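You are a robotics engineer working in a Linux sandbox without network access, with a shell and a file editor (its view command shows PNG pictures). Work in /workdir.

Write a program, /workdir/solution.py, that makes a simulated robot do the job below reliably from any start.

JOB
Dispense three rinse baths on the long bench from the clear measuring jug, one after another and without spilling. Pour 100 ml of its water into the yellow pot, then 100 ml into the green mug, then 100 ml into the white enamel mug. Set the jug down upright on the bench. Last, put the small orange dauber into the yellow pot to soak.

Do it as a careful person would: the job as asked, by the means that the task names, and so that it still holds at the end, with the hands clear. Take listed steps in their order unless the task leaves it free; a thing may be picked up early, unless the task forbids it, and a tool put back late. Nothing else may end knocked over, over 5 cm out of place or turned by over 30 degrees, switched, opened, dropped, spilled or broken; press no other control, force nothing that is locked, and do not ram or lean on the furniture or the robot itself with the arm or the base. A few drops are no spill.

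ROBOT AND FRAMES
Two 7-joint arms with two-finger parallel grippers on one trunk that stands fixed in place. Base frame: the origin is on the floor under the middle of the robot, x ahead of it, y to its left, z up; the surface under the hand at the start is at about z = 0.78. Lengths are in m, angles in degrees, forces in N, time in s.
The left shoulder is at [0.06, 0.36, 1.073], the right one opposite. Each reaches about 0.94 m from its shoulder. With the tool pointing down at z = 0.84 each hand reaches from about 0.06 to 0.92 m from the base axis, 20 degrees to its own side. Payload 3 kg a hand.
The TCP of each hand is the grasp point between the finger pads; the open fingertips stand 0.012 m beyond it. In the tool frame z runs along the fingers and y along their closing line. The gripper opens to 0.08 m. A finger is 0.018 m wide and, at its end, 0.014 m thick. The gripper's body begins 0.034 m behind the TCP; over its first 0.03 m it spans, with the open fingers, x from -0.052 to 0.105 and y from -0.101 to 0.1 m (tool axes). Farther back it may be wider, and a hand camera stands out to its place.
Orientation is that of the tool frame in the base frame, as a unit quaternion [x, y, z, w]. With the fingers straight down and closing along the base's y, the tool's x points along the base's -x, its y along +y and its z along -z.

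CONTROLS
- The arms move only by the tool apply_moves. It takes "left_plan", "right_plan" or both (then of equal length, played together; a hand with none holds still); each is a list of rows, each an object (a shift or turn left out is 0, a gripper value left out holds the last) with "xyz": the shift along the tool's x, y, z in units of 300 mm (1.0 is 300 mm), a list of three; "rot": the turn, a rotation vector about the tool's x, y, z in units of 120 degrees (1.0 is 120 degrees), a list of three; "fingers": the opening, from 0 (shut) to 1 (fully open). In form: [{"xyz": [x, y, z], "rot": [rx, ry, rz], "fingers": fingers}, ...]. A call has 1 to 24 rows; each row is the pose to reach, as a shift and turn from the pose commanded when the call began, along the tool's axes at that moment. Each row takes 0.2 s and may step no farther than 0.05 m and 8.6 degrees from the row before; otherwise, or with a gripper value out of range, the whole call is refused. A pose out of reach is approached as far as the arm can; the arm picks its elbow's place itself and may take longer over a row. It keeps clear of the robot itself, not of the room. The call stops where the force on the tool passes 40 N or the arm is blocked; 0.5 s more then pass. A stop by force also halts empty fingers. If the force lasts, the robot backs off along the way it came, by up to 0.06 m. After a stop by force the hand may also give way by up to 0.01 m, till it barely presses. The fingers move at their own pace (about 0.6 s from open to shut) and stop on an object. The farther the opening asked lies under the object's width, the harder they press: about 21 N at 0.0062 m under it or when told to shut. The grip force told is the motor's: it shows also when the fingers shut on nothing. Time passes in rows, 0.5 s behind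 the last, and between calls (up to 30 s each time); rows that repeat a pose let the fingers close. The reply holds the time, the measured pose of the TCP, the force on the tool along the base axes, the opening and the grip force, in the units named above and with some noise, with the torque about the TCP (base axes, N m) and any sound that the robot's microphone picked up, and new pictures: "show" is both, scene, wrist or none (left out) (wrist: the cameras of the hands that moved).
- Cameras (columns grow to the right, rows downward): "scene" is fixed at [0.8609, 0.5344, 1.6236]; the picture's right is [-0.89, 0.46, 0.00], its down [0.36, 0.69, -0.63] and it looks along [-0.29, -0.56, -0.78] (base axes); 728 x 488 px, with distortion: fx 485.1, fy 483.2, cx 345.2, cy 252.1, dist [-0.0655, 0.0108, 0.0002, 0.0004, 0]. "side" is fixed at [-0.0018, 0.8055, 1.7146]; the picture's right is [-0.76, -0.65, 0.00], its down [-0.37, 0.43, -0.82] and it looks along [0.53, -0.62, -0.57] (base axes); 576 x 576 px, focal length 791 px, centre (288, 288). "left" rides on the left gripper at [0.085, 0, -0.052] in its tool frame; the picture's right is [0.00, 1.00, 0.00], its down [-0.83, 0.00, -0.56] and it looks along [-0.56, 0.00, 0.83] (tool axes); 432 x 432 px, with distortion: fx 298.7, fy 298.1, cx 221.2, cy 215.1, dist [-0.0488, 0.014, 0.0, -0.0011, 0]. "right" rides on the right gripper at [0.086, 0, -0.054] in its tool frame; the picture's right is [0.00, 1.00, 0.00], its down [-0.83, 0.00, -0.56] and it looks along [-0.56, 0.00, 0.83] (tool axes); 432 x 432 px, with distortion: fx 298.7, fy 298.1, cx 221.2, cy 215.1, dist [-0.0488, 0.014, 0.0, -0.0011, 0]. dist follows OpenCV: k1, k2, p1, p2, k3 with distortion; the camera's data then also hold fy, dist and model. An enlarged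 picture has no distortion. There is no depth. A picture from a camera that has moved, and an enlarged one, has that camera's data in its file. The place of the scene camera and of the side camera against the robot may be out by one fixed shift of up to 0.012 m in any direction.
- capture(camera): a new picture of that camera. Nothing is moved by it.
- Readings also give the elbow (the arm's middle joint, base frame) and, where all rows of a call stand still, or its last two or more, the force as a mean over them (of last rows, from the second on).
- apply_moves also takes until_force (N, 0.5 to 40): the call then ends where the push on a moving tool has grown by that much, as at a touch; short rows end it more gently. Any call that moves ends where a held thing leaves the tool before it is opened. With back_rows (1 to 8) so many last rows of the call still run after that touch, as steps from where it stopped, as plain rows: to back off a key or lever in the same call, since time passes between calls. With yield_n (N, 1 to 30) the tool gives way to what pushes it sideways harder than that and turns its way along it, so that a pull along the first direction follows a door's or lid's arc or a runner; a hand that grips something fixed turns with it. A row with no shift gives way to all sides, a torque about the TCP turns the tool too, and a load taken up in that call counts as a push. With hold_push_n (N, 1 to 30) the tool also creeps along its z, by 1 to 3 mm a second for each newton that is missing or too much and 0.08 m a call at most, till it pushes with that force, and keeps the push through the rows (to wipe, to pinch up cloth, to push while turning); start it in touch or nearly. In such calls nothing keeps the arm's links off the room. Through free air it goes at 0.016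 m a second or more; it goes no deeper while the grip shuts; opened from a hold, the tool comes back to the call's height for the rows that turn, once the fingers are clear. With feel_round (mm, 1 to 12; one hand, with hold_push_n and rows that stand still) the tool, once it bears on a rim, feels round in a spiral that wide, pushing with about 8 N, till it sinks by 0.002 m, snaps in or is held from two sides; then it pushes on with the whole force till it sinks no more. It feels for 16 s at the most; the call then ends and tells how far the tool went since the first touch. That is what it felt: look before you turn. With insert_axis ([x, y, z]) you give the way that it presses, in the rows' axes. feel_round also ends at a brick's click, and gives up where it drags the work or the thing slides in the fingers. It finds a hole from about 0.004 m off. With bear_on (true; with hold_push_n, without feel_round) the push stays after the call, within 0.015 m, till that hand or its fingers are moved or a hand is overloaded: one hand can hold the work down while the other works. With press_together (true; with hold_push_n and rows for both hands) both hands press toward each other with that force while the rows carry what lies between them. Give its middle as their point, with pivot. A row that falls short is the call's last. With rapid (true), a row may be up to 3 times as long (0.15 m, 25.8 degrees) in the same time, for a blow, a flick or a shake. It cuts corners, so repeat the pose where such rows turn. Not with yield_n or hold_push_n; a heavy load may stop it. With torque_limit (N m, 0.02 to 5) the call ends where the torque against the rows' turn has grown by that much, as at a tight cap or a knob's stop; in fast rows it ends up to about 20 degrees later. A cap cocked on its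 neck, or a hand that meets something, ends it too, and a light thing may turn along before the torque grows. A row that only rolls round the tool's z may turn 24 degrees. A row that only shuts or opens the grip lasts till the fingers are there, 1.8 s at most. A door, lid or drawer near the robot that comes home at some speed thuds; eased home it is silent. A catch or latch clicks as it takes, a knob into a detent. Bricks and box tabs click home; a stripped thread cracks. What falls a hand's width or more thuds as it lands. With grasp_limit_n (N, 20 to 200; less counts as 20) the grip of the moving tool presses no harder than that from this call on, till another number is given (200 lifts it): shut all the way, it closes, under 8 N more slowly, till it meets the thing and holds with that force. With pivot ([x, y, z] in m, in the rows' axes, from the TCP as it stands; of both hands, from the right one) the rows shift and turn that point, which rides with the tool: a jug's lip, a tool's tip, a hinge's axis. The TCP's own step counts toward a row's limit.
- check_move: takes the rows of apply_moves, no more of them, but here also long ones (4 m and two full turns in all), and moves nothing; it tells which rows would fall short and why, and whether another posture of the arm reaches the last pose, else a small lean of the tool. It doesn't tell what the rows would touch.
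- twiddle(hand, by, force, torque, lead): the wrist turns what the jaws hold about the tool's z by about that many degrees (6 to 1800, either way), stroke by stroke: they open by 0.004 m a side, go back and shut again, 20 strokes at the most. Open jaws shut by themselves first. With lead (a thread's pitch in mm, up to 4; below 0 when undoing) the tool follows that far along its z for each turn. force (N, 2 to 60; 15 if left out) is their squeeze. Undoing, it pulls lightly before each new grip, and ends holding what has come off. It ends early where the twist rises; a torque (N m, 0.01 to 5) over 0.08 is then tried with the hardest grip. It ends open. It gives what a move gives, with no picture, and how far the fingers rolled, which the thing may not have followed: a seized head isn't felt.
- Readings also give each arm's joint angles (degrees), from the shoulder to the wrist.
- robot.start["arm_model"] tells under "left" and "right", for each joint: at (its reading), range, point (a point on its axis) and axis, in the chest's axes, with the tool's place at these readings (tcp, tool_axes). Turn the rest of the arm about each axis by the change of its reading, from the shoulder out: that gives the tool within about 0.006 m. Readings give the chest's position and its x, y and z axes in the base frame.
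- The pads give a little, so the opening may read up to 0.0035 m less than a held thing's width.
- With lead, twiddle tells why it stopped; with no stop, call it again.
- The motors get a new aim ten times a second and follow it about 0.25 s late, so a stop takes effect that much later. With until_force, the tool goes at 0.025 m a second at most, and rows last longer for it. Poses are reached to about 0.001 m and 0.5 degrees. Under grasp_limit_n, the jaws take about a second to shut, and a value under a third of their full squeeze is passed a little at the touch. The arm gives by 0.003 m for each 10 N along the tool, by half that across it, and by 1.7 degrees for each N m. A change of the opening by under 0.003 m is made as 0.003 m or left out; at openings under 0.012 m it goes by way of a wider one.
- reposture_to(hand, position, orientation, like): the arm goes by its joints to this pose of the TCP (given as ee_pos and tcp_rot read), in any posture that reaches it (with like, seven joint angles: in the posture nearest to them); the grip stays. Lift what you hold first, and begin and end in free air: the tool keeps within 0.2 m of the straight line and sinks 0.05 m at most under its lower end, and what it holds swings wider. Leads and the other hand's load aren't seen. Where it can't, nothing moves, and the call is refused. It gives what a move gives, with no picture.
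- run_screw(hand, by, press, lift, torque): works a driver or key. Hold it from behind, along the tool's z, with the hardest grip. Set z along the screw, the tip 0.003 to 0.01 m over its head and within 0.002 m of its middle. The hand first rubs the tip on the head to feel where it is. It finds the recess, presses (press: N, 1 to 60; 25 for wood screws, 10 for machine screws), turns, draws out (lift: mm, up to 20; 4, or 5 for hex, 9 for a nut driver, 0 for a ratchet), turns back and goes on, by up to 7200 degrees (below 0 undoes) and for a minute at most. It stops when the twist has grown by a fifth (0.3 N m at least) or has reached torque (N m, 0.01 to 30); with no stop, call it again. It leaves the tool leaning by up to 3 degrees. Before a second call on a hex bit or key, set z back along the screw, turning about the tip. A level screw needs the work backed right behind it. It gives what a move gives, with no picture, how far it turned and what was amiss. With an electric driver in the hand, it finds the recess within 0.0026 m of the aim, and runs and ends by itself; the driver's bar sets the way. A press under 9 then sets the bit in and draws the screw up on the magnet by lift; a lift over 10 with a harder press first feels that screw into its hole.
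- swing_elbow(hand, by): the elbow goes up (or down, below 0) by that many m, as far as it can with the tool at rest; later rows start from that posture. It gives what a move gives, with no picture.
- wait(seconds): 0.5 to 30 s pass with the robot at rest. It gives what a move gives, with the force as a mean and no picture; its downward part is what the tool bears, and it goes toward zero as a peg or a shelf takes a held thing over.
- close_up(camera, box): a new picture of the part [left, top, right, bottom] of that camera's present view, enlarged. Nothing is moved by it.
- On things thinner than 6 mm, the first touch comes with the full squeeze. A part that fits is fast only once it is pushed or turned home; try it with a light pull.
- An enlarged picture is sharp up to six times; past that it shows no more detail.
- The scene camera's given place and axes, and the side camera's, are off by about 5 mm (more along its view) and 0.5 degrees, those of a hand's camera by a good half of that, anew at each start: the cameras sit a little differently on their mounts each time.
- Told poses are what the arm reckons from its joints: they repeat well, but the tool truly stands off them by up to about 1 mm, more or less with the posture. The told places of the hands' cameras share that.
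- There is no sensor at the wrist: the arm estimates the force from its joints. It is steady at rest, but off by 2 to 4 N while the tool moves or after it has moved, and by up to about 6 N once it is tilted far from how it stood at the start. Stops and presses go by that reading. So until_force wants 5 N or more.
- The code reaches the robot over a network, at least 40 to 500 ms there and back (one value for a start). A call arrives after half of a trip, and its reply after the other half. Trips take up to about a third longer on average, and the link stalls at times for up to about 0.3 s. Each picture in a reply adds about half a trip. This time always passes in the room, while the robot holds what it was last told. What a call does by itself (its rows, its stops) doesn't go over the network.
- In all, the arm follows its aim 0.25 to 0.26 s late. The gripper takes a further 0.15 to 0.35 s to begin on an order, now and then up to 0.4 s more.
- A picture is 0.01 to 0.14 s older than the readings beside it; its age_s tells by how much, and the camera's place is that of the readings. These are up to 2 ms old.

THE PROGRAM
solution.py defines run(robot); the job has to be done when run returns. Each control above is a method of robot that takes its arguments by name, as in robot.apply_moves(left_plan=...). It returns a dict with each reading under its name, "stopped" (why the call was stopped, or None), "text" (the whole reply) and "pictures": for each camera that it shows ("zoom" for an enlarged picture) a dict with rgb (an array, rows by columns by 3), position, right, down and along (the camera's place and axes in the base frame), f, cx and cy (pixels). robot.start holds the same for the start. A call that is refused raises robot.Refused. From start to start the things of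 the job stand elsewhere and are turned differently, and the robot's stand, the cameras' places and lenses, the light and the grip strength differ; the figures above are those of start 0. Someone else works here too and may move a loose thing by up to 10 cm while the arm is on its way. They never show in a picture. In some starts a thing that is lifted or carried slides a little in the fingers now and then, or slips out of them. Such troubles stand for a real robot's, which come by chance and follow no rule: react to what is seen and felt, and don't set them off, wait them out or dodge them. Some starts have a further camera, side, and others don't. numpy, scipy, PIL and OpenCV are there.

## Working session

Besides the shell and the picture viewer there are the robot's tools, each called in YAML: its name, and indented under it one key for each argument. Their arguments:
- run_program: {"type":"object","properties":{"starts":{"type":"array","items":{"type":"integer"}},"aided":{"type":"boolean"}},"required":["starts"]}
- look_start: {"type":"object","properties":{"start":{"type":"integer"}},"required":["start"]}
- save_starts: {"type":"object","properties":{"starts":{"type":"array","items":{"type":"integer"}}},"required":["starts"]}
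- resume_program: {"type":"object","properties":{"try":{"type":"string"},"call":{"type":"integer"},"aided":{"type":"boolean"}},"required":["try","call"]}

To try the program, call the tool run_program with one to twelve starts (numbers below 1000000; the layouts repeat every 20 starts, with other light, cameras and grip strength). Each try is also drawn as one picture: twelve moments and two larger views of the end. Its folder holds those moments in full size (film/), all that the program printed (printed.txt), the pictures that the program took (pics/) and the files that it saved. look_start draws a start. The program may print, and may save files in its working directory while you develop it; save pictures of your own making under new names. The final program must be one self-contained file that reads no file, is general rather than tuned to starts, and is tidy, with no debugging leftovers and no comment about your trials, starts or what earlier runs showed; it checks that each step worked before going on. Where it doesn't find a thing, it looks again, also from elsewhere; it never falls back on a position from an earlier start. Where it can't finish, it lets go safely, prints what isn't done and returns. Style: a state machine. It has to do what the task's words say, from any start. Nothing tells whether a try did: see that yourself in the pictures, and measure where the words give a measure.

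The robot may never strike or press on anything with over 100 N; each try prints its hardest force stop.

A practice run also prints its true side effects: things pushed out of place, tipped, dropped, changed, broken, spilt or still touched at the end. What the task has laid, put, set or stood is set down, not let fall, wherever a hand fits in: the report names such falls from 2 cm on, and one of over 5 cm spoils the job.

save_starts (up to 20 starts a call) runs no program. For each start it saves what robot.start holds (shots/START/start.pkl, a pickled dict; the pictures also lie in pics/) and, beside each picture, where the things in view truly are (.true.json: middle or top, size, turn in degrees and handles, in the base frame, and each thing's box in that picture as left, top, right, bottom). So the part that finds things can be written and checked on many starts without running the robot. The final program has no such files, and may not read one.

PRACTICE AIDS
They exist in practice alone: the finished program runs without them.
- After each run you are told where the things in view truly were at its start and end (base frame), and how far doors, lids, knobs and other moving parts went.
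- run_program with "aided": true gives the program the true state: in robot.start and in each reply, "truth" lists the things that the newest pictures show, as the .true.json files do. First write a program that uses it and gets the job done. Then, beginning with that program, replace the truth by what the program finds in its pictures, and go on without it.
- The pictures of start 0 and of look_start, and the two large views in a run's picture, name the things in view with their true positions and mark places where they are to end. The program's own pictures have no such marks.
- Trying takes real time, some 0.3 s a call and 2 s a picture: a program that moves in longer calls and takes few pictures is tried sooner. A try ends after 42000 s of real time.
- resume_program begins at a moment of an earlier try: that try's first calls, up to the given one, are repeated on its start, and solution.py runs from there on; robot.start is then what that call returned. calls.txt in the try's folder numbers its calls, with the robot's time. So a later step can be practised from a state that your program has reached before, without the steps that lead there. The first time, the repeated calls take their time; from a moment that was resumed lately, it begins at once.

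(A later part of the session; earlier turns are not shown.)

View /workdir/dev/scene0.png

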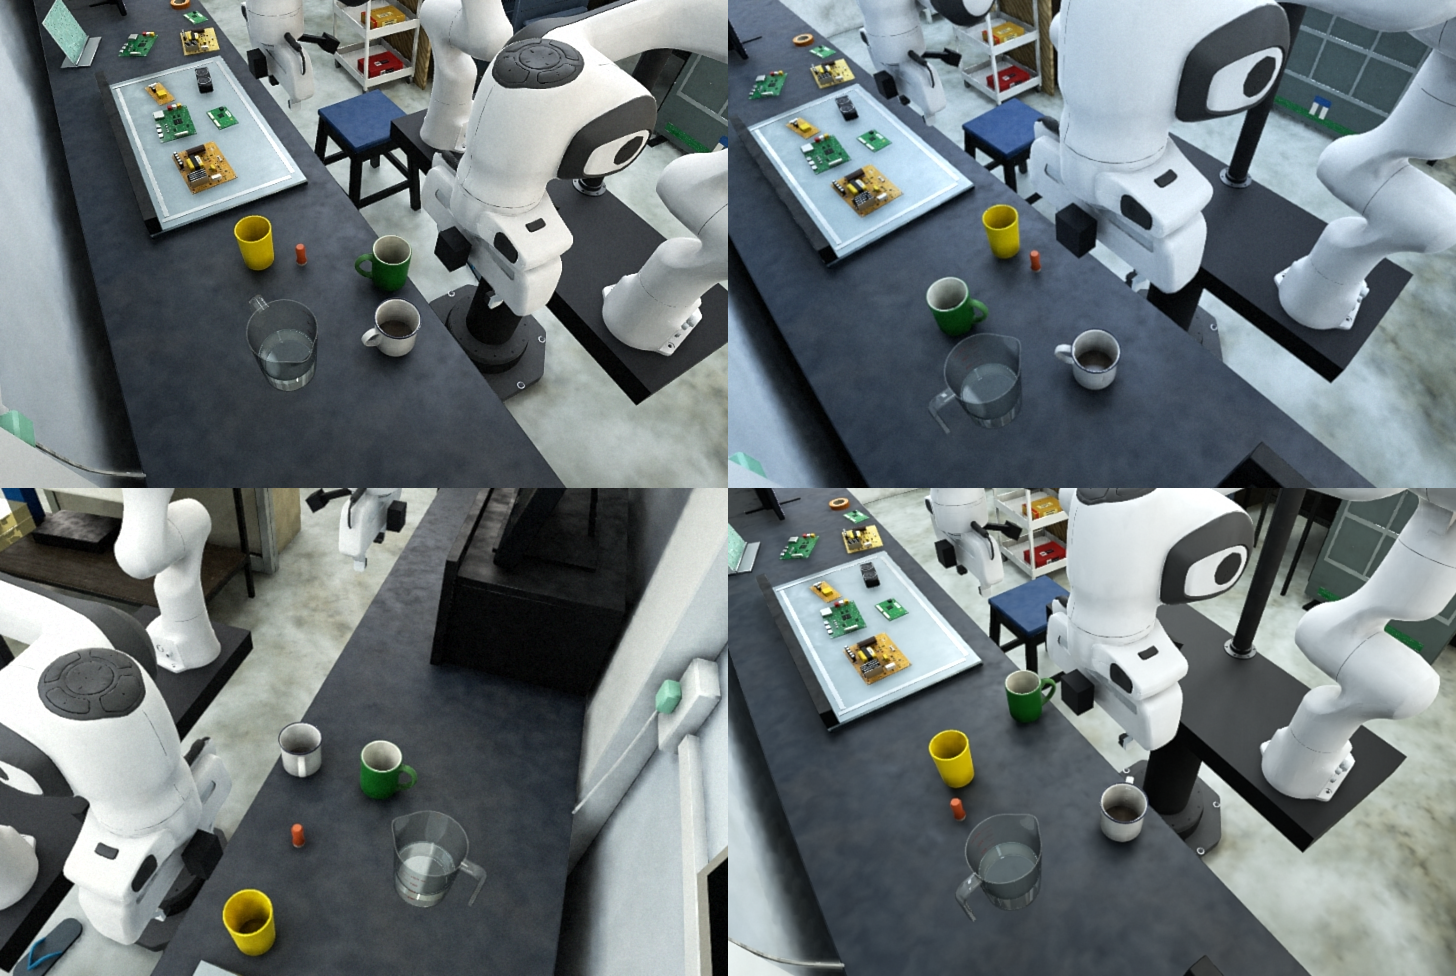

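View /workdir/dev/scene1.png

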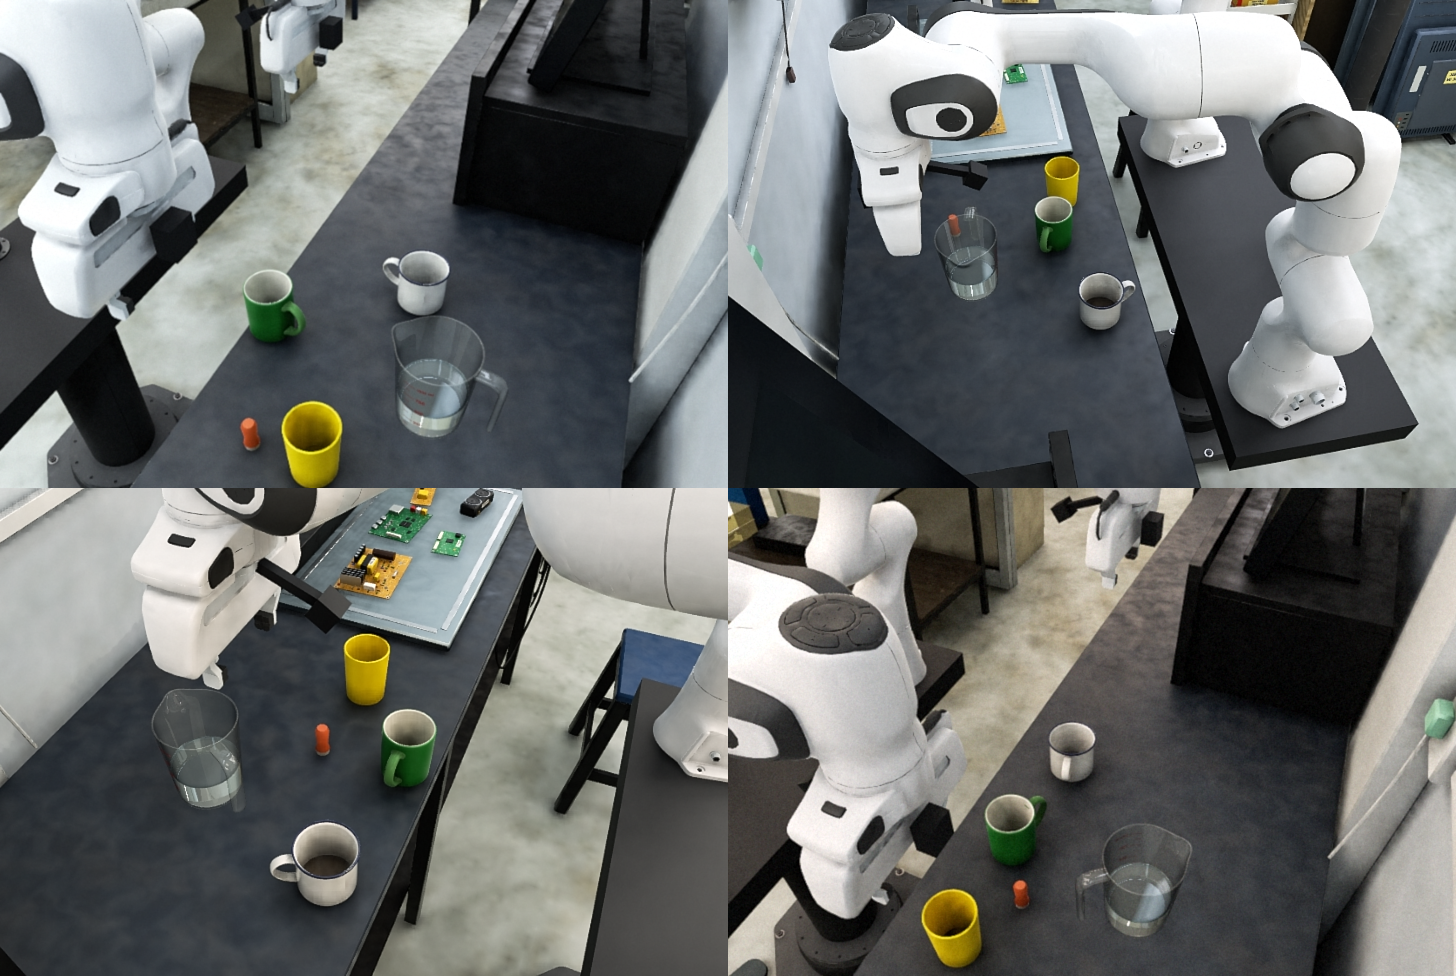

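View /workdir/dev/scene2.png

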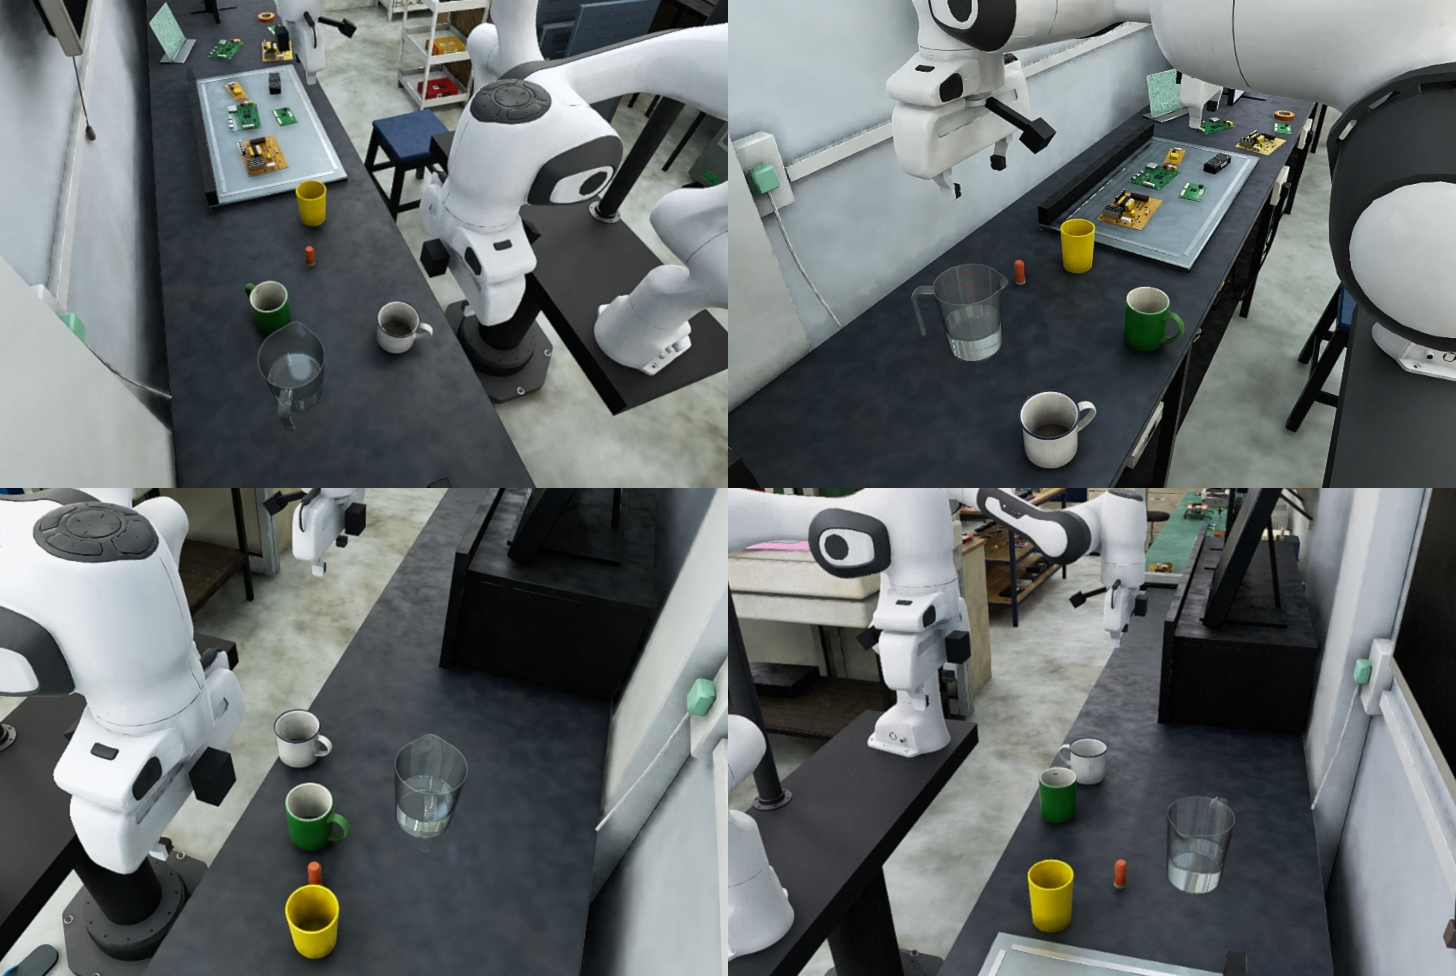

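View /workdir/dev/scene3.png

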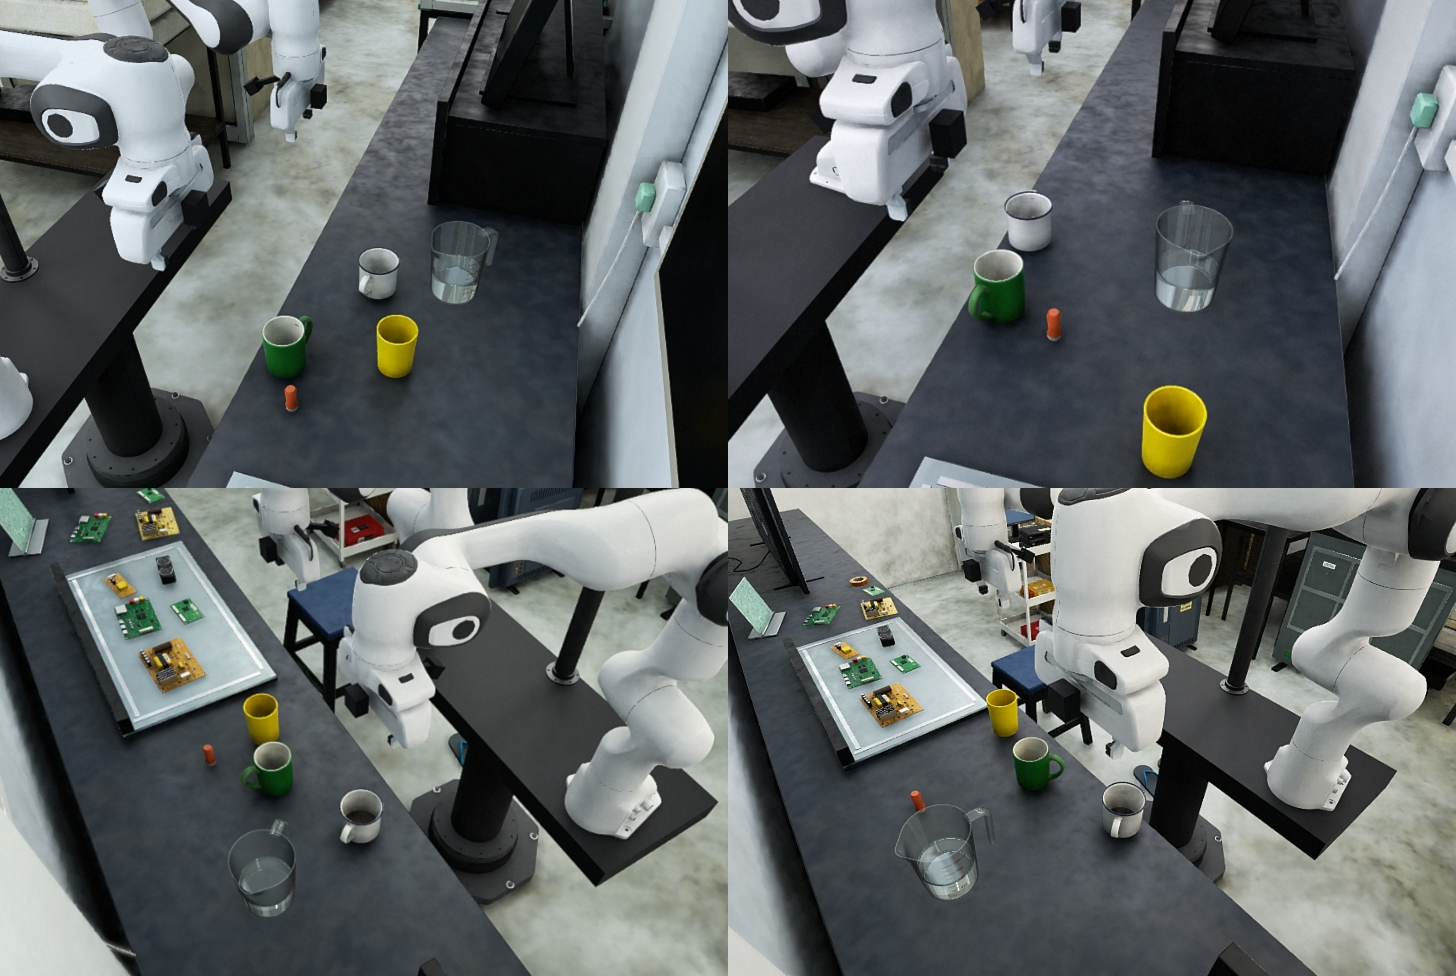

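View /workdir/dev/scene4.png

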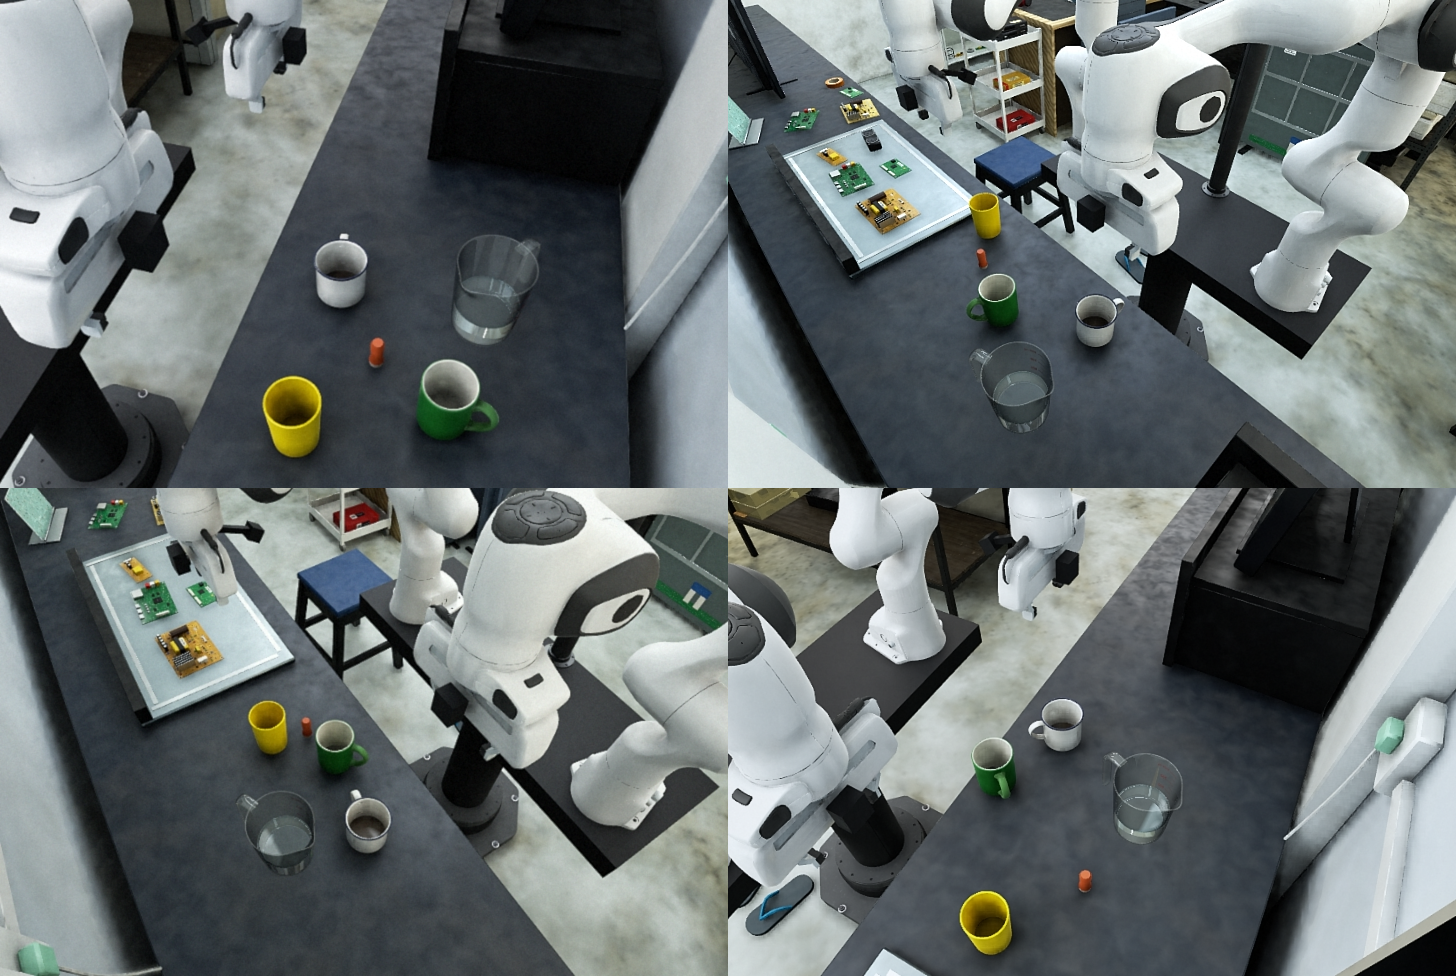

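```bash
cd /workdir; cat > dev/lib0.py <<'E'
import numpy as np, cv2, pickle, time, math
from scipy.spatial.transform import Rotation as Rot, Slerp

def unit(v):
    v=np.asarray(v,float); return v/np.linalg.norm(v)
def project(pic,P):
    d=np.atleast_2d(P)-pic['position']
    z=d@pic['along']; x=d@pic['right']/z; y=d@pic['down']/z
    if 'dist' in pic and pic['dist'] is not None:
        k1,k2,p1,p2,k3=pic['dist']; r2=x*x+y*y; s=1+k1*r2+k2*r2*r2+k3*r2**3
        x,y=x*s+2*p1*x*y+p2*(r2+2*x*x), y*s+p1*(r2+2*y*y)+2*p2*x*y
    return np.stack([pic['f']*x+pic['cx'],pic.get('fy',pic['f'])*y+pic['cy']],-1)
CAM_OFF=np.array([0.0855,0,-0.053])
CAM_R=np.array([[0,1,0],[-0.8266,0,-0.5628],[-0.5628,0,0.8266]]).T  # columns right, down, along in the tool frame
class Arm:
    def __init__(s,robot,side):
        s.r=robot; s.side=side; s.last=robot.start; s.sync(robot.start); s.f=1.0
    def meas(s,rep=None):
        rep=rep or s.last
        return np.array(rep[s.side+'_ee_pos'],float),Rot.from_quat(rep[s.side+'_tcp_rot']).as_matrix()
    def sync(s,rep):
        s.p,s.R=s.meas(rep)
    def rows(s,poses,fingers=None):
        out=[]
        for p,R in poses:
            row={'xyz':(s.R.T@(p-s.p)/0.3).tolist(),'rot':(Rot.from_matrix(s.R.T@R).as_rotvec(degrees=True)/120).tolist()}
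            if fingers is not None: row['fingers']=fingers
            out.append(row)
        return out
    def play(s,poses,fingers=None,**kw):
        rep=None
        show=kw.pop('show',None)
        i=0
        while i<len(poses):
            n=0
            while n<24 and i+n<len(poses) and np.linalg.norm(poses[i+n][0]-s.p)<0.29 and Rot.from_matrix(s.R.T@poses[i+n][1]).magnitude()<2.0: n+=1
            ch=poses[i:i+n]; i+=n
            k=dict(kw)
            if show and i>=len(poses): k['show']=show
            rep=s.r.apply_moves(**{s.side+'_plan':s.rows(ch,fingers)},**k); s.last=rep
            if rep['stopped']:
                print('STOPPED',rep['stopped']); s.sync(rep); return rep
            s.p,s.R=ch[-1]
        return rep
    def line(s,p,R,step=0.04,turn=7.0,start=None,ease=False):
        p0,R0=start or (s.p,s.R); p=np.asarray(p,float)
        rv=Rot.from_matrix(R0.T@R).as_rotvec()
        n=max(1,math.ceil(max(np.linalg.norm(p-p0)/step,np.degrees(np.linalg.norm(rv))/turn)*(1.57 if ease else 1)))
        ts=np.arange(1,n+1)/n
        if ease: ts=(1-np.cos(np.pi*ts))/2
        return [(p0+(p-p0)*t,R0@Rot.from_rotvec(rv*t).as_matrix()) for t in ts]
    def go(s,p,R=None,step=0.04,turn=7.0,ease=False,**kw):
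        rep=s.play(s.line(p,s.R if R is None else R,step,turn,ease=ease),**kw)
        mp,mR=s.meas(rep)
        e=np.linalg.norm(mp-s.p); a=np.degrees(Rot.from_matrix(mR.T@s.R).magnitude())
        if e>0.008 or a>3: print('off target',s.side,round(e,4),round(a,1),rep[s.side+'_joint angles'])
        return rep
    def grip(s,f,n=2,**kw):
        return s.play([(s.p,s.R)]*n,fingers=f,**kw)
def cam_pose(eye,target,down_hint):
    a=unit(np.asarray(target,float)-eye); d=unit(down_hint-a*(a@down_hint)); r=np.cross(d,a)
    R=np.stack([r,d,a],1)@np.linalg.inv(CAM_R); R=Rot.from_matrix(R).as_matrix()
    return np.asarray(eye)-R@CAM_OFF,R
def truth(rep):
    return {t['name']:t for t in (rep['truth']['things'] if isinstance(rep['truth'],dict) else rep['truth'])}
def zoom(robot,cam,pic,c,rad):
    uv=project(pic,c)[0]; d=(np.asarray(c)-pic['position'])@pic['along']; h=pic['f']*rad/d
    H,W=pic['rgb'].shape[:2]
    box=[int(max(0,uv[0]-h)),int(max(0,uv[1]-h)),int(min(W,uv[0]+h)),int(min(H,uv[1]+h))]
    return robot.close_up(camera=cam,box=box)
E
cat > dev/e1.py <<'E'
def run(robot):
    print(robot.start['truth'])
    print([a for a in dir(robot) if not a.startswith('_')])
    T=truth(robot.start); jc=np.array(T['measuring jug']['centre'])
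    L=Arm(robot,'left'); R=Arm(robot,'right')
    t=time.time()
    rep=zoom(robot,'scene',robot.start['pictures']['scene'],jc,0.11)
    print(rep['text']); print({k:(v if k!='rgb' else v.shape) for k,v in rep['pictures']['zoom'].items()}); print(list(rep))
    rep=zoom(robot,'side',robot.start['pictures']['side'],jc,0.11)
    # top view
    p,Rm=cam_pose(jc+[0,0,0.33],jc,np.array([1.,0,0]))
    p,Rm=cam_pose(jc+[0,0,0.33],jc,np.array([1.,0,0]))
    rep=L.go(p,Rm,show='wrist'); print(rep['text'])
    rep=zoom(robot,'left',rep['pictures']['left'],jc,0.12)
    print({k:(v if k!='rgb' else v.shape) for k,v in rep['pictures']['zoom'].items()})
    # oblique view from the robot's side
    for dz,dx in ((0.25,0.2),(0.14,0.26)):
        p,Rm=cam_pose(jc+[-dx,-0.03,dz],jc,np.array([0,0,1.]))
        rep=L.go(p,Rm,show='wrist'); print(rep['text'])
        rep=zoom(robot,'left',rep['pictures']['left'],jc,0.12)
    for i in range(3):
        rep=robot.wait(seconds=1+4*i); print(rep['text'])
    print(robot.check_move(left_plan=[{'xyz':[0,0,2.0]}])['text'])
E
cat dev/lib0.py dev/e1.py > solution.py
```

```text
(no output)
```

run_program:
  starts: [0]
  aided: true

```text
start 0: the program ran to its end; ended at 24 s after 13 calls; force stops 0; side effects: none; picture: runs/002_start0/film.png
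truly, at the start (base frame, m): measuring jug middle [0.768, 0.113, 0.852], turned -80.0 degrees; yellow pot middle [0.719, -0.147, 0.83], turned 74.0 degrees; mug middle [0.507, 0.027, 0.827], turned -19.0 degrees; enamel mug middle [0.572, 0.166, 0.82], turned 1.0 degrees; long bench top top [0.66, 0.05, 0.78], turned -180.0 degrees; mask dauber middle [0.639, -0.093, 0.807], turned -153.0 degrees
truly, at the end (base frame, m): measuring jug middle [0.768, 0.113, 0.852], turned -80.0 degrees; yellow pot middle [0.719, -0.147, 0.83], turned 74.0 degrees; mug middle [0.507, 0.027, 0.827], turned -19.0 degrees; enamel mug middle [0.572, 0.166, 0.82], turned 1.0 degrees; long bench top top [0.66, 0.05, 0.78], turned -180.0 degrees; mask dauber middle [0.639, -0.093, 0.807], turned -153.0 degrees
.0], [0.0, 0.0, 1.0]]
clock: 8.6
left_ee_pos: [0.5405, 0.1584, 0.9644]
left_tcp_rot: [-0.058, 0.937, 0.008, 0.344]
left_force: [1.1, -0.4, 0.2]
left_mean force: [1.18, -0.34, 0.13]
left_ft_torque: [0.13, -0.02, 0.2]
left_opening: 0.0799
left_grip_force: 0.0
left_joint angles: [7.3, -0.6, 12.2, 142.4, -87.9, 15.4, 109.2]
left_elbow: [0.1341, 0.3331, 1.3902]
right_ee_pos: [0.6007, -0.1957, 1.1445]
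right_tcp_rot: [0.0, 1.0, 0.0, 0.001]
right_force: [0.2, 0.9, -0.3]
right_mean force: [0.13, 0.93, -0.2]
right_ft_torque: [-0.23, 0.04, -0.04]
right_opening: 0.0799
right_grip_force: 0.0
right_joint angles: [12.0, 0.6, 5.0, 106.9, -0.1, 72.4, 17.0]
right_elbow: [0.1419, -0.335, 1.3878]
chest position: [0.0001, 0.0001, 1.0728]
chest axes: [[1.0, 0.0, 0.0], [0.0, 1.0, 0.0], [0.0, 0.0, 1.0]]
clock: 14.2
left_ee_pos: [0.5405, 0.1584, 0.9644]
left_tcp_rot: [-0.058, 0.937, 0.008, 0.344]
left_force: [1.2, -0.3, 0.1]
left_mean force: [1.18, -0.32, 0.16]
left_ft_torque: [0.13, -0.03, 0.19]
left_opening: 0.0799
left_grip_force: 0.1
left_joint angles: [7.3, -0.6, 12.2, 142.4, -87.9, 15.4, 109.2]
left_elbow: [0.1341, 0.3331, 1.3902]
right_ee_pos: [0.6007, -0.1957, 1.1445]
right_tcp_rot: [0.0, 1.0, 0.0, 0.001]
right_force: [0.1, 0.9, -0.2]
right_mean force: [0.17, 0.91, -0.21]
right_ft_torque: [-0.2, 0.02, -0.05]
right_opening: 0.0799
right_grip_force: 0.2
right_joint angles: [12.0, 0.6, 5.0, 106.9, -0.1, 72.4, 17.0]
right_elbow: [0.1419, -0.335, 1.3878]
chest position: [0.0001, 0.0001, 1.0728]
chest axes: [[1.0, 0.0, 0.0], [0.0, 1.0, 0.0], [0.0, 0.0, 1.0]]
clock: 23.7
left_ee_pos: [0.5405, 0.1584, 0.9644]
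left_tcp_rot: [-0.058, 0.937, 0.008, 0.344]
left_force: [1.1, -0.1, 0.3]
left_mean force: [1.2, -0.3, 0.12]
left_ft_torque: [0.1, -0.01, 0.17]
left_opening: 0.0799
left_grip_force: 0.0
left_joint angles: [7.3, -0.6, 12.2, 142.4, -87.9, 15.4, 109.2]
left_elbow: [0.1341, 0.3331, 1.3902]
right_ee_pos: [0.6008, -0.1957, 1.1445]
right_tcp_rot: [0.0, 1.0, 0.0, 0.001]
right_force: [0.1, 0.8, -0.2]
right_mean force: [0.12, 0.86, -0.22]
right_ft_torque: [-0.21, 0.04, -0.03]
right_opening: 0.0799
right_grip_force: 0.2
right_joint angles: [12.0, 0.6, 5.0, 106.9, -0.1, 72.4, 17.0]
right_elbow: [0.1419, -0.335, 1.3878]
chest position: [0.0001, 0.0001, 1.0728]
chest axes: [[1.0, 0.0, 0.0], [0.0, 1.0, 0.0], [0.0, 0.0, 1.0]]
left hand would fall short: row 1 (row 1: joint 2 at its end (1 is at the shoulder); short by 0.125 m and 0.0 degrees; no clear posture reaches the last pose from here)
```

```bash
cd /workdir; ls -R runs/002_start0; cat runs/002_start0/calls.txt; head -70 runs/002_start0/printed.txt | cut -c1-1500
cat > dev/mont.py <<'E'
import sys
from PIL import Image, ImageDraw
out=sys.argv[1]; cols=int(sys.argv[2]); sz=int(sys.argv[3]); fs=sys.argv[4:]
ims=[Image.open(f).convert('RGB') for f in fs]
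rows=(len(ims)+cols-1)//cols
hh=max(int(im.height*sz/max(im.size)) for im in ims)
W=Image.new('RGB',(cols*sz,rows*hh))
for i,(im,f) in enumerate(zip(ims,fs)):
    s=sz/max(im.size); im=im.resize((int(im.width*s),int(im.height*s)),Image.LANCZOS)
    ImageDraw.Draw(im).text((3,3),'/'.join(f.split('/')[-3:]).replace('pics/','').replace('.png',''),fill=(255,255,0))
    W.paste(im,((i%cols)*sz,(i//cols)*hh))
W.save(out)
E
python3 dev/mont.py dev/m.png 3 600 runs/002_start0/pics/*zoom*.png
```

```text
runs/002_start0:
calls.txt
film
film.png
pics
printed.txt
solution.py

runs/002_start0/film:
00_0s.png
01_0s.png
02_5s.png
03_5s.png
04_5s.png
05_14s.png
06_14s.png
07_24s.png
08_24s.png
09_24s.png
10_24s.png
11_24s.png

runs/002_start0/pics:
000_left.json
000_left.png
000_right.json
000_right.png
000_scene.json
000_scene.png
000_side.json
000_side.png
001_zoom.json
001_zoom.png
002_zoom.json
002_zoom.png
004_left.json
004_left.png
005_zoom.json
005_zoom.png
006_left.json
006_left.png
008_zoom.json
008_zoom.png
009_left.json
009_left.png
010_zoom.json
010_zoom.png
1 0.1 s close_up
2 0.1 s close_up
3 2.3 s apply_moves
4 3.1 s apply_moves
5 3.2 s close_up
6 5.4 s apply_moves
7 5.5 s close_up
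8 6.9 s apply_moves
9 7.0 s close_up
10 8.6 s wait
11 14.2 s wait
12 23.7 s wait
13 23.8 s check_move
[{'name': 'measuring jug', 'centre': [0.768, 0.113, 0.852], 'size': [0.173, 0.12, 0.145], 'yaw': -80.0, 'tilt': 0, 'foot_top_z': [0.78, 0.925], 'handles': [[0.781, 0.033, 0.86]]}, {'name': 'yellow pot', 'centre': [0.719, -0.147, 0.83], 'size': [0.076, 0.074, 0.1], 'yaw': 74.0, 'tilt': 0, 'foot_top_z': [0.78, 0.88]}, {'name': 'mug', 'centre': [0.507, 0.027, 0.827], 'size': [0.116, 0.078, 0.095], 'yaw': -19.0, 'tilt': 0, 'foot_top_z': [0.78, 0.875], 'handles': [[0.558, 0.01, 0.835]]}, {'name': 'enamel mug', 'centre': [0.572, 0.166, 0.82], 'size': [0.118, 0.086, 0.08], 'yaw': 1.0, 'tilt': 0, 'foot_top_z': [0.78, 0.86], 'handles': [[0.629, 0.167, 0.831]]}, {'name': 'long bench top', 'top': [0.66, 0.05, 0.78], 'size': [0.36, 0.4], 'yaw': -180.0}, {'name': 'mask dauber', 'centre': [0.639, -0.093, 0.807], 'size': [0.024, 0.023, 0.054], 'yaw': -153.0, 'tilt': 0, 'foot_top_z': [0.78, 0.834]}]
['Refused', 'start']
3.85 times; it has an f, cx and cy of its own
{'position': array([0.8609, 0.5344, 1.6236]), 'right': array([-0.886 ,  0.4638,  0.    ]), 'down': array([ 0.3606,  0.6889, -0.6288]), 'along': array([-0.2916, -0.5571, -0.7775]), 'f': 1865.4, 'cx': 613.6, 'cy': -107.8, 'age_s': 0.105, 'rgb': (485, 728, 3)}
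['stopped', 'text', '3.85 times; it has an f, cx and cy of its own', 'truth', 'pictures']
off target left 0.1172 12.7 [11.9, 52.4, 5.5, 29.9, 1.8, 118.6, 16.8]
clock: 3.1
left_ee_pos: [0.7131, 0.1773, 1.1111]
left_tcp_rot: [-0.001, 0.982, 0.0, -0.187]
left_force: [-1.6, -0.2, -0.4]
left_ft_torque: [-0.12, -0.18, 0.08]
left_opening: 0.0799
left_grip_force: 0.1
left_joint angles: [11.9, 52.4, 5.5, 29.9, 1.8, 118.6, 16.8]
left_elbow: [0.352, 0.2899, 1.2011]
left hand out of reach, approached as far as the arm can: row 1 (row 1: the arm is stretched; short by 0.039 m and 4.0 degrees)
right_ee_pos: [0.6008, -0.1959, 1.1445]
right_tcp_rot: [0.0, 1.0, 0.0, 0.001]
right_force: [-0.4, 1.8, 0.1]
right_ft_torque: [-0.18, 0.05, 0.04]
right_opening: 0.0799
right_grip_force: 0.0
right_joint angles: [11.9, 0.6, 5.0, 106.9, -0.1, 72.4, 17.0]
right_elbow: [0.1419, -0.335, 1.3878]
left joints allow a turn about the tool's z of: [230.0, -100.0]
chest position: [0.0001, 0.0001, 1.0728]
chest axes: [[1.0, 0.0, 0.0], [0.0, 1.0, 0.0], [0.0, 0.0, 1.0]]
{'position': array([0.6533, 0.1768, 1.19  ]), 'right': array([-0.0015,  1.    , -0.0018]), 'down': array([0.976 , 0.0019, 0.218 ]), 'along': array([ 0.218 , -0.0015, -0.976 ]), 'f': 626.7, 'cx': 332.0, 'cy': 147.0, 'age_s': 0.102, 'rgb': (432, 432, 3)}
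off target left 0.1065 12.9 [15.5, -4.6, 7.0, 133.1, -11.6, 36.0, 39.8]
clock: 5.4
left_ee_pos: [0.5719, 0.1598, 1.0448]
left_tcp_rot: [-0.076, 0.985, -0.005, 0.153]
left_force: [1.6, 0.9, -1.1]
left_ft_torque: [-0.16, 0.04, 0.04]
left_opening: 0.0799
left_grip_force: 0.0
left_joint angles: [15.5, -4.6, 7.0, 133.1, -11.6, 36.0, 39.8]
left_elbow: [0.1111, 0.3349, 1.3951]
right_ee_pos: [0.6008, -0.1957, 1.1444]
right_tcp_rot: [0.0, 1.0, 0.0, 0.0]
right_force: [-0.4, 1.5, -0.3]
right_ft_torque: [-0.22, 0.03, -0.07]
right_opening: 0.0799
right_grip_force: 0.0
right_joint angles: [11.9, 0.6, 5.0, 106.9, -0.1, 72.5, 16.9]
right_elbow: [0.1419, -0.335, 1.3878]
left joints allow a turn about the tool's z of: [250.0, -80.0]
chest position: [0.0002, 0.0002, 1.0728]
chest axes: [[1.0, 0.0001, -0.0001], [-0.0001, 1.0, -0.0001], [0.0001, 0.0001, 1.0]]
off target left 0.0949 13.0 [7.3, -0.6, 12.3, 142.4, -88.6, 15.5, 109.9]
clock: 6.9
left_ee_pos: [0.5404, 0.1583, 0.9646]
left_tcp_rot: [-0.058, 0.936, 0.008, 0.346]
left_force: [1.2, -0.2, 0.2]
left_ft_torque: [0.13, -0.01, 0.18]
left_opening: 0.0799
left_grip_force: 0.0
left_joint angles: [7.3, -0.6, 12.3, 142.4, -88.6, 15.5, 109.9]
left_elbow: [0.1341, 0.3331, 1.3902]
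right_ee_pos: [0.6007, -0.1956, 1.1446]
right_tcp_rot: [0.0, 1.0, 0.0, 0.001]
right_force: [0.1, 1.0, -0.2]
right_ft_torque: [-0.22, 0.03, -0.03]
right_opening: 0.0799
right_grip_force: 0.2
right_joint angles: [12.0, 0.6, 5.0, 106.9, -0.1, 72.4, 17.0]
right_elbow: [0.1419, -0.335, 1.3878]
left joints allow a turn about the tool's z of: [320.0, -10.0]
chest position: [0.0001, 0.0001, 1.0728]
chest axes: [[1.0, 0.0, 0.0], [0.0, 1.0, 0.0], [0.0, 0.0, 1.0]]
```

View /workdir/dev/m.png

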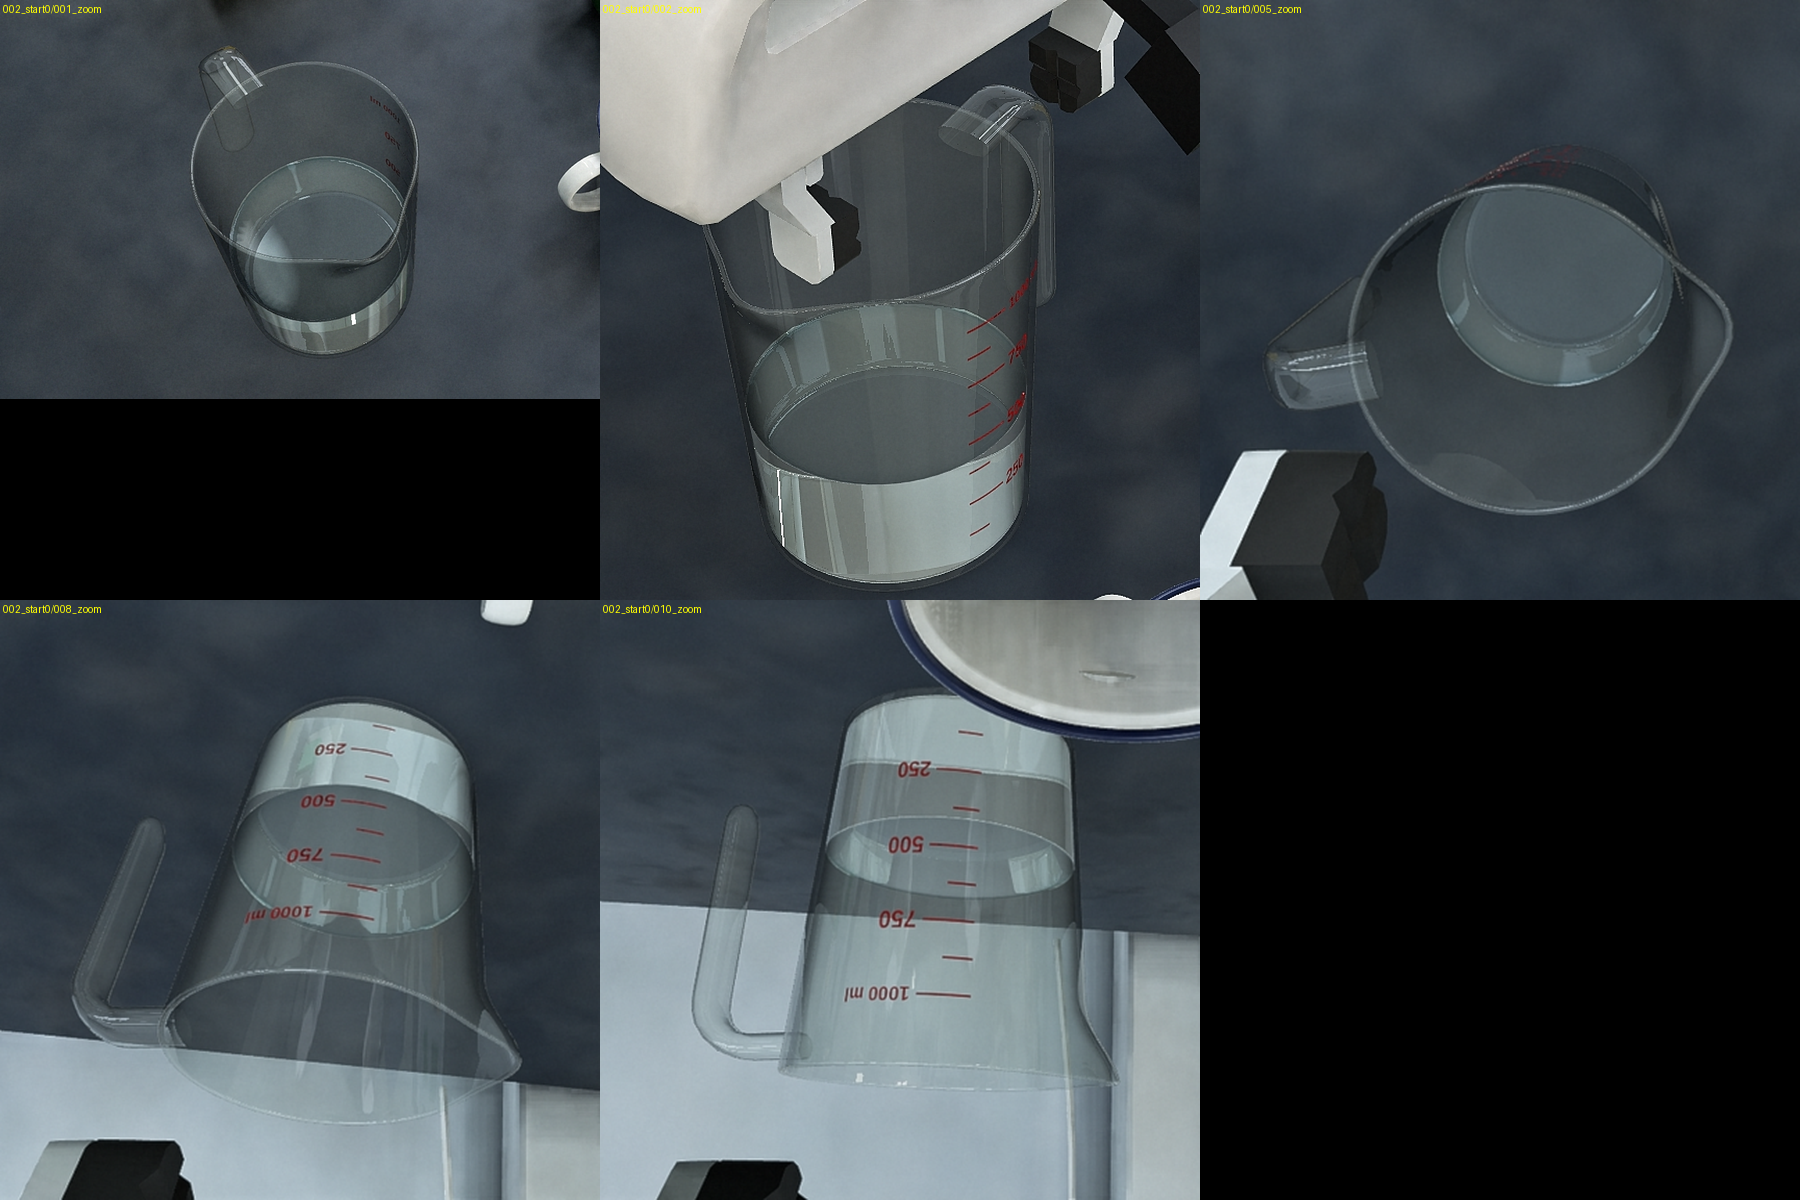

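```bash
cd /workdir; cat > dev/util.py <<'E'
import json,glob,pickle,sys,os
import numpy as np, cv2
from PIL import Image
def load(path):
    p=json.load(open(path.replace('.png','.json')))
    p={k:(np.array(v) if isinstance(v,list) else v) for k,v in p.items()}
    p['rgb']=np.array(Image.open(path).convert('RGB')); return p
def start(s): return pickle.load(open(f'/workdir/shots/{s}/start.pkl','rb'))
def true(s):
    T={}
    for f in glob.glob(f'/workdir/shots/{s}/pics/*.true.json'):
        for t in json.load(open(f))['things']: T[t['name']]=t
    return T
def save(path,rgb): Image.fromarray(np.clip(rgb,0,255).astype(np.uint8)).save(path)
E
cat > dev/ortho.py <<'E'
from util import *
from lib0 import *
tiles=[]
for s in (0,2,5,8,11,12):
    st=start(s); c=np.array(true(s)['long bench top']['top']); pic=st['pictures']['scene']
    xs=np.arange(0.45,-0.35,-0.002); ys=np.arange(0.75,-0.65,-0.002)
    X,Y=np.meshgrid(xs,ys,indexing='ij'); P=np.stack([X+c[0],Y+c[1],np.full_like(X,0.78)],-1)
    uv=project(pic,P.reshape(-1,3)).reshape(*X.shape,2).astype(np.float32)
    im=cv2.remap(pic['rgb'],uv[...,0],uv[...,1],cv2.INTER_LINEAR); im=(255*(im/255.)**0.6).astype(np.uint8).copy()
    for x in np.arange(-0.3,0.41,0.1):
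        r=int(round((0.45-x)/0.002)); im[r,::6]=(255,0,0); cv2.putText(im,'%.1f'%x,(0,r),0,0.4,(255,255,0))
    for y in np.arange(-0.6,0.71,0.1):
        r=int(round((0.75-y)/0.002)); im[::6,r]=(255,0,0); cv2.putText(im,'%.1f'%y,(r,395),0,0.4,(255,255,0))
    tiles.append(im)
save('m.png',np.vstack([np.hstack(tiles[i:i+2]) for i in (0,2,4)]))
E
cd dev; python3 ortho.py
```

```text
(no output)
```

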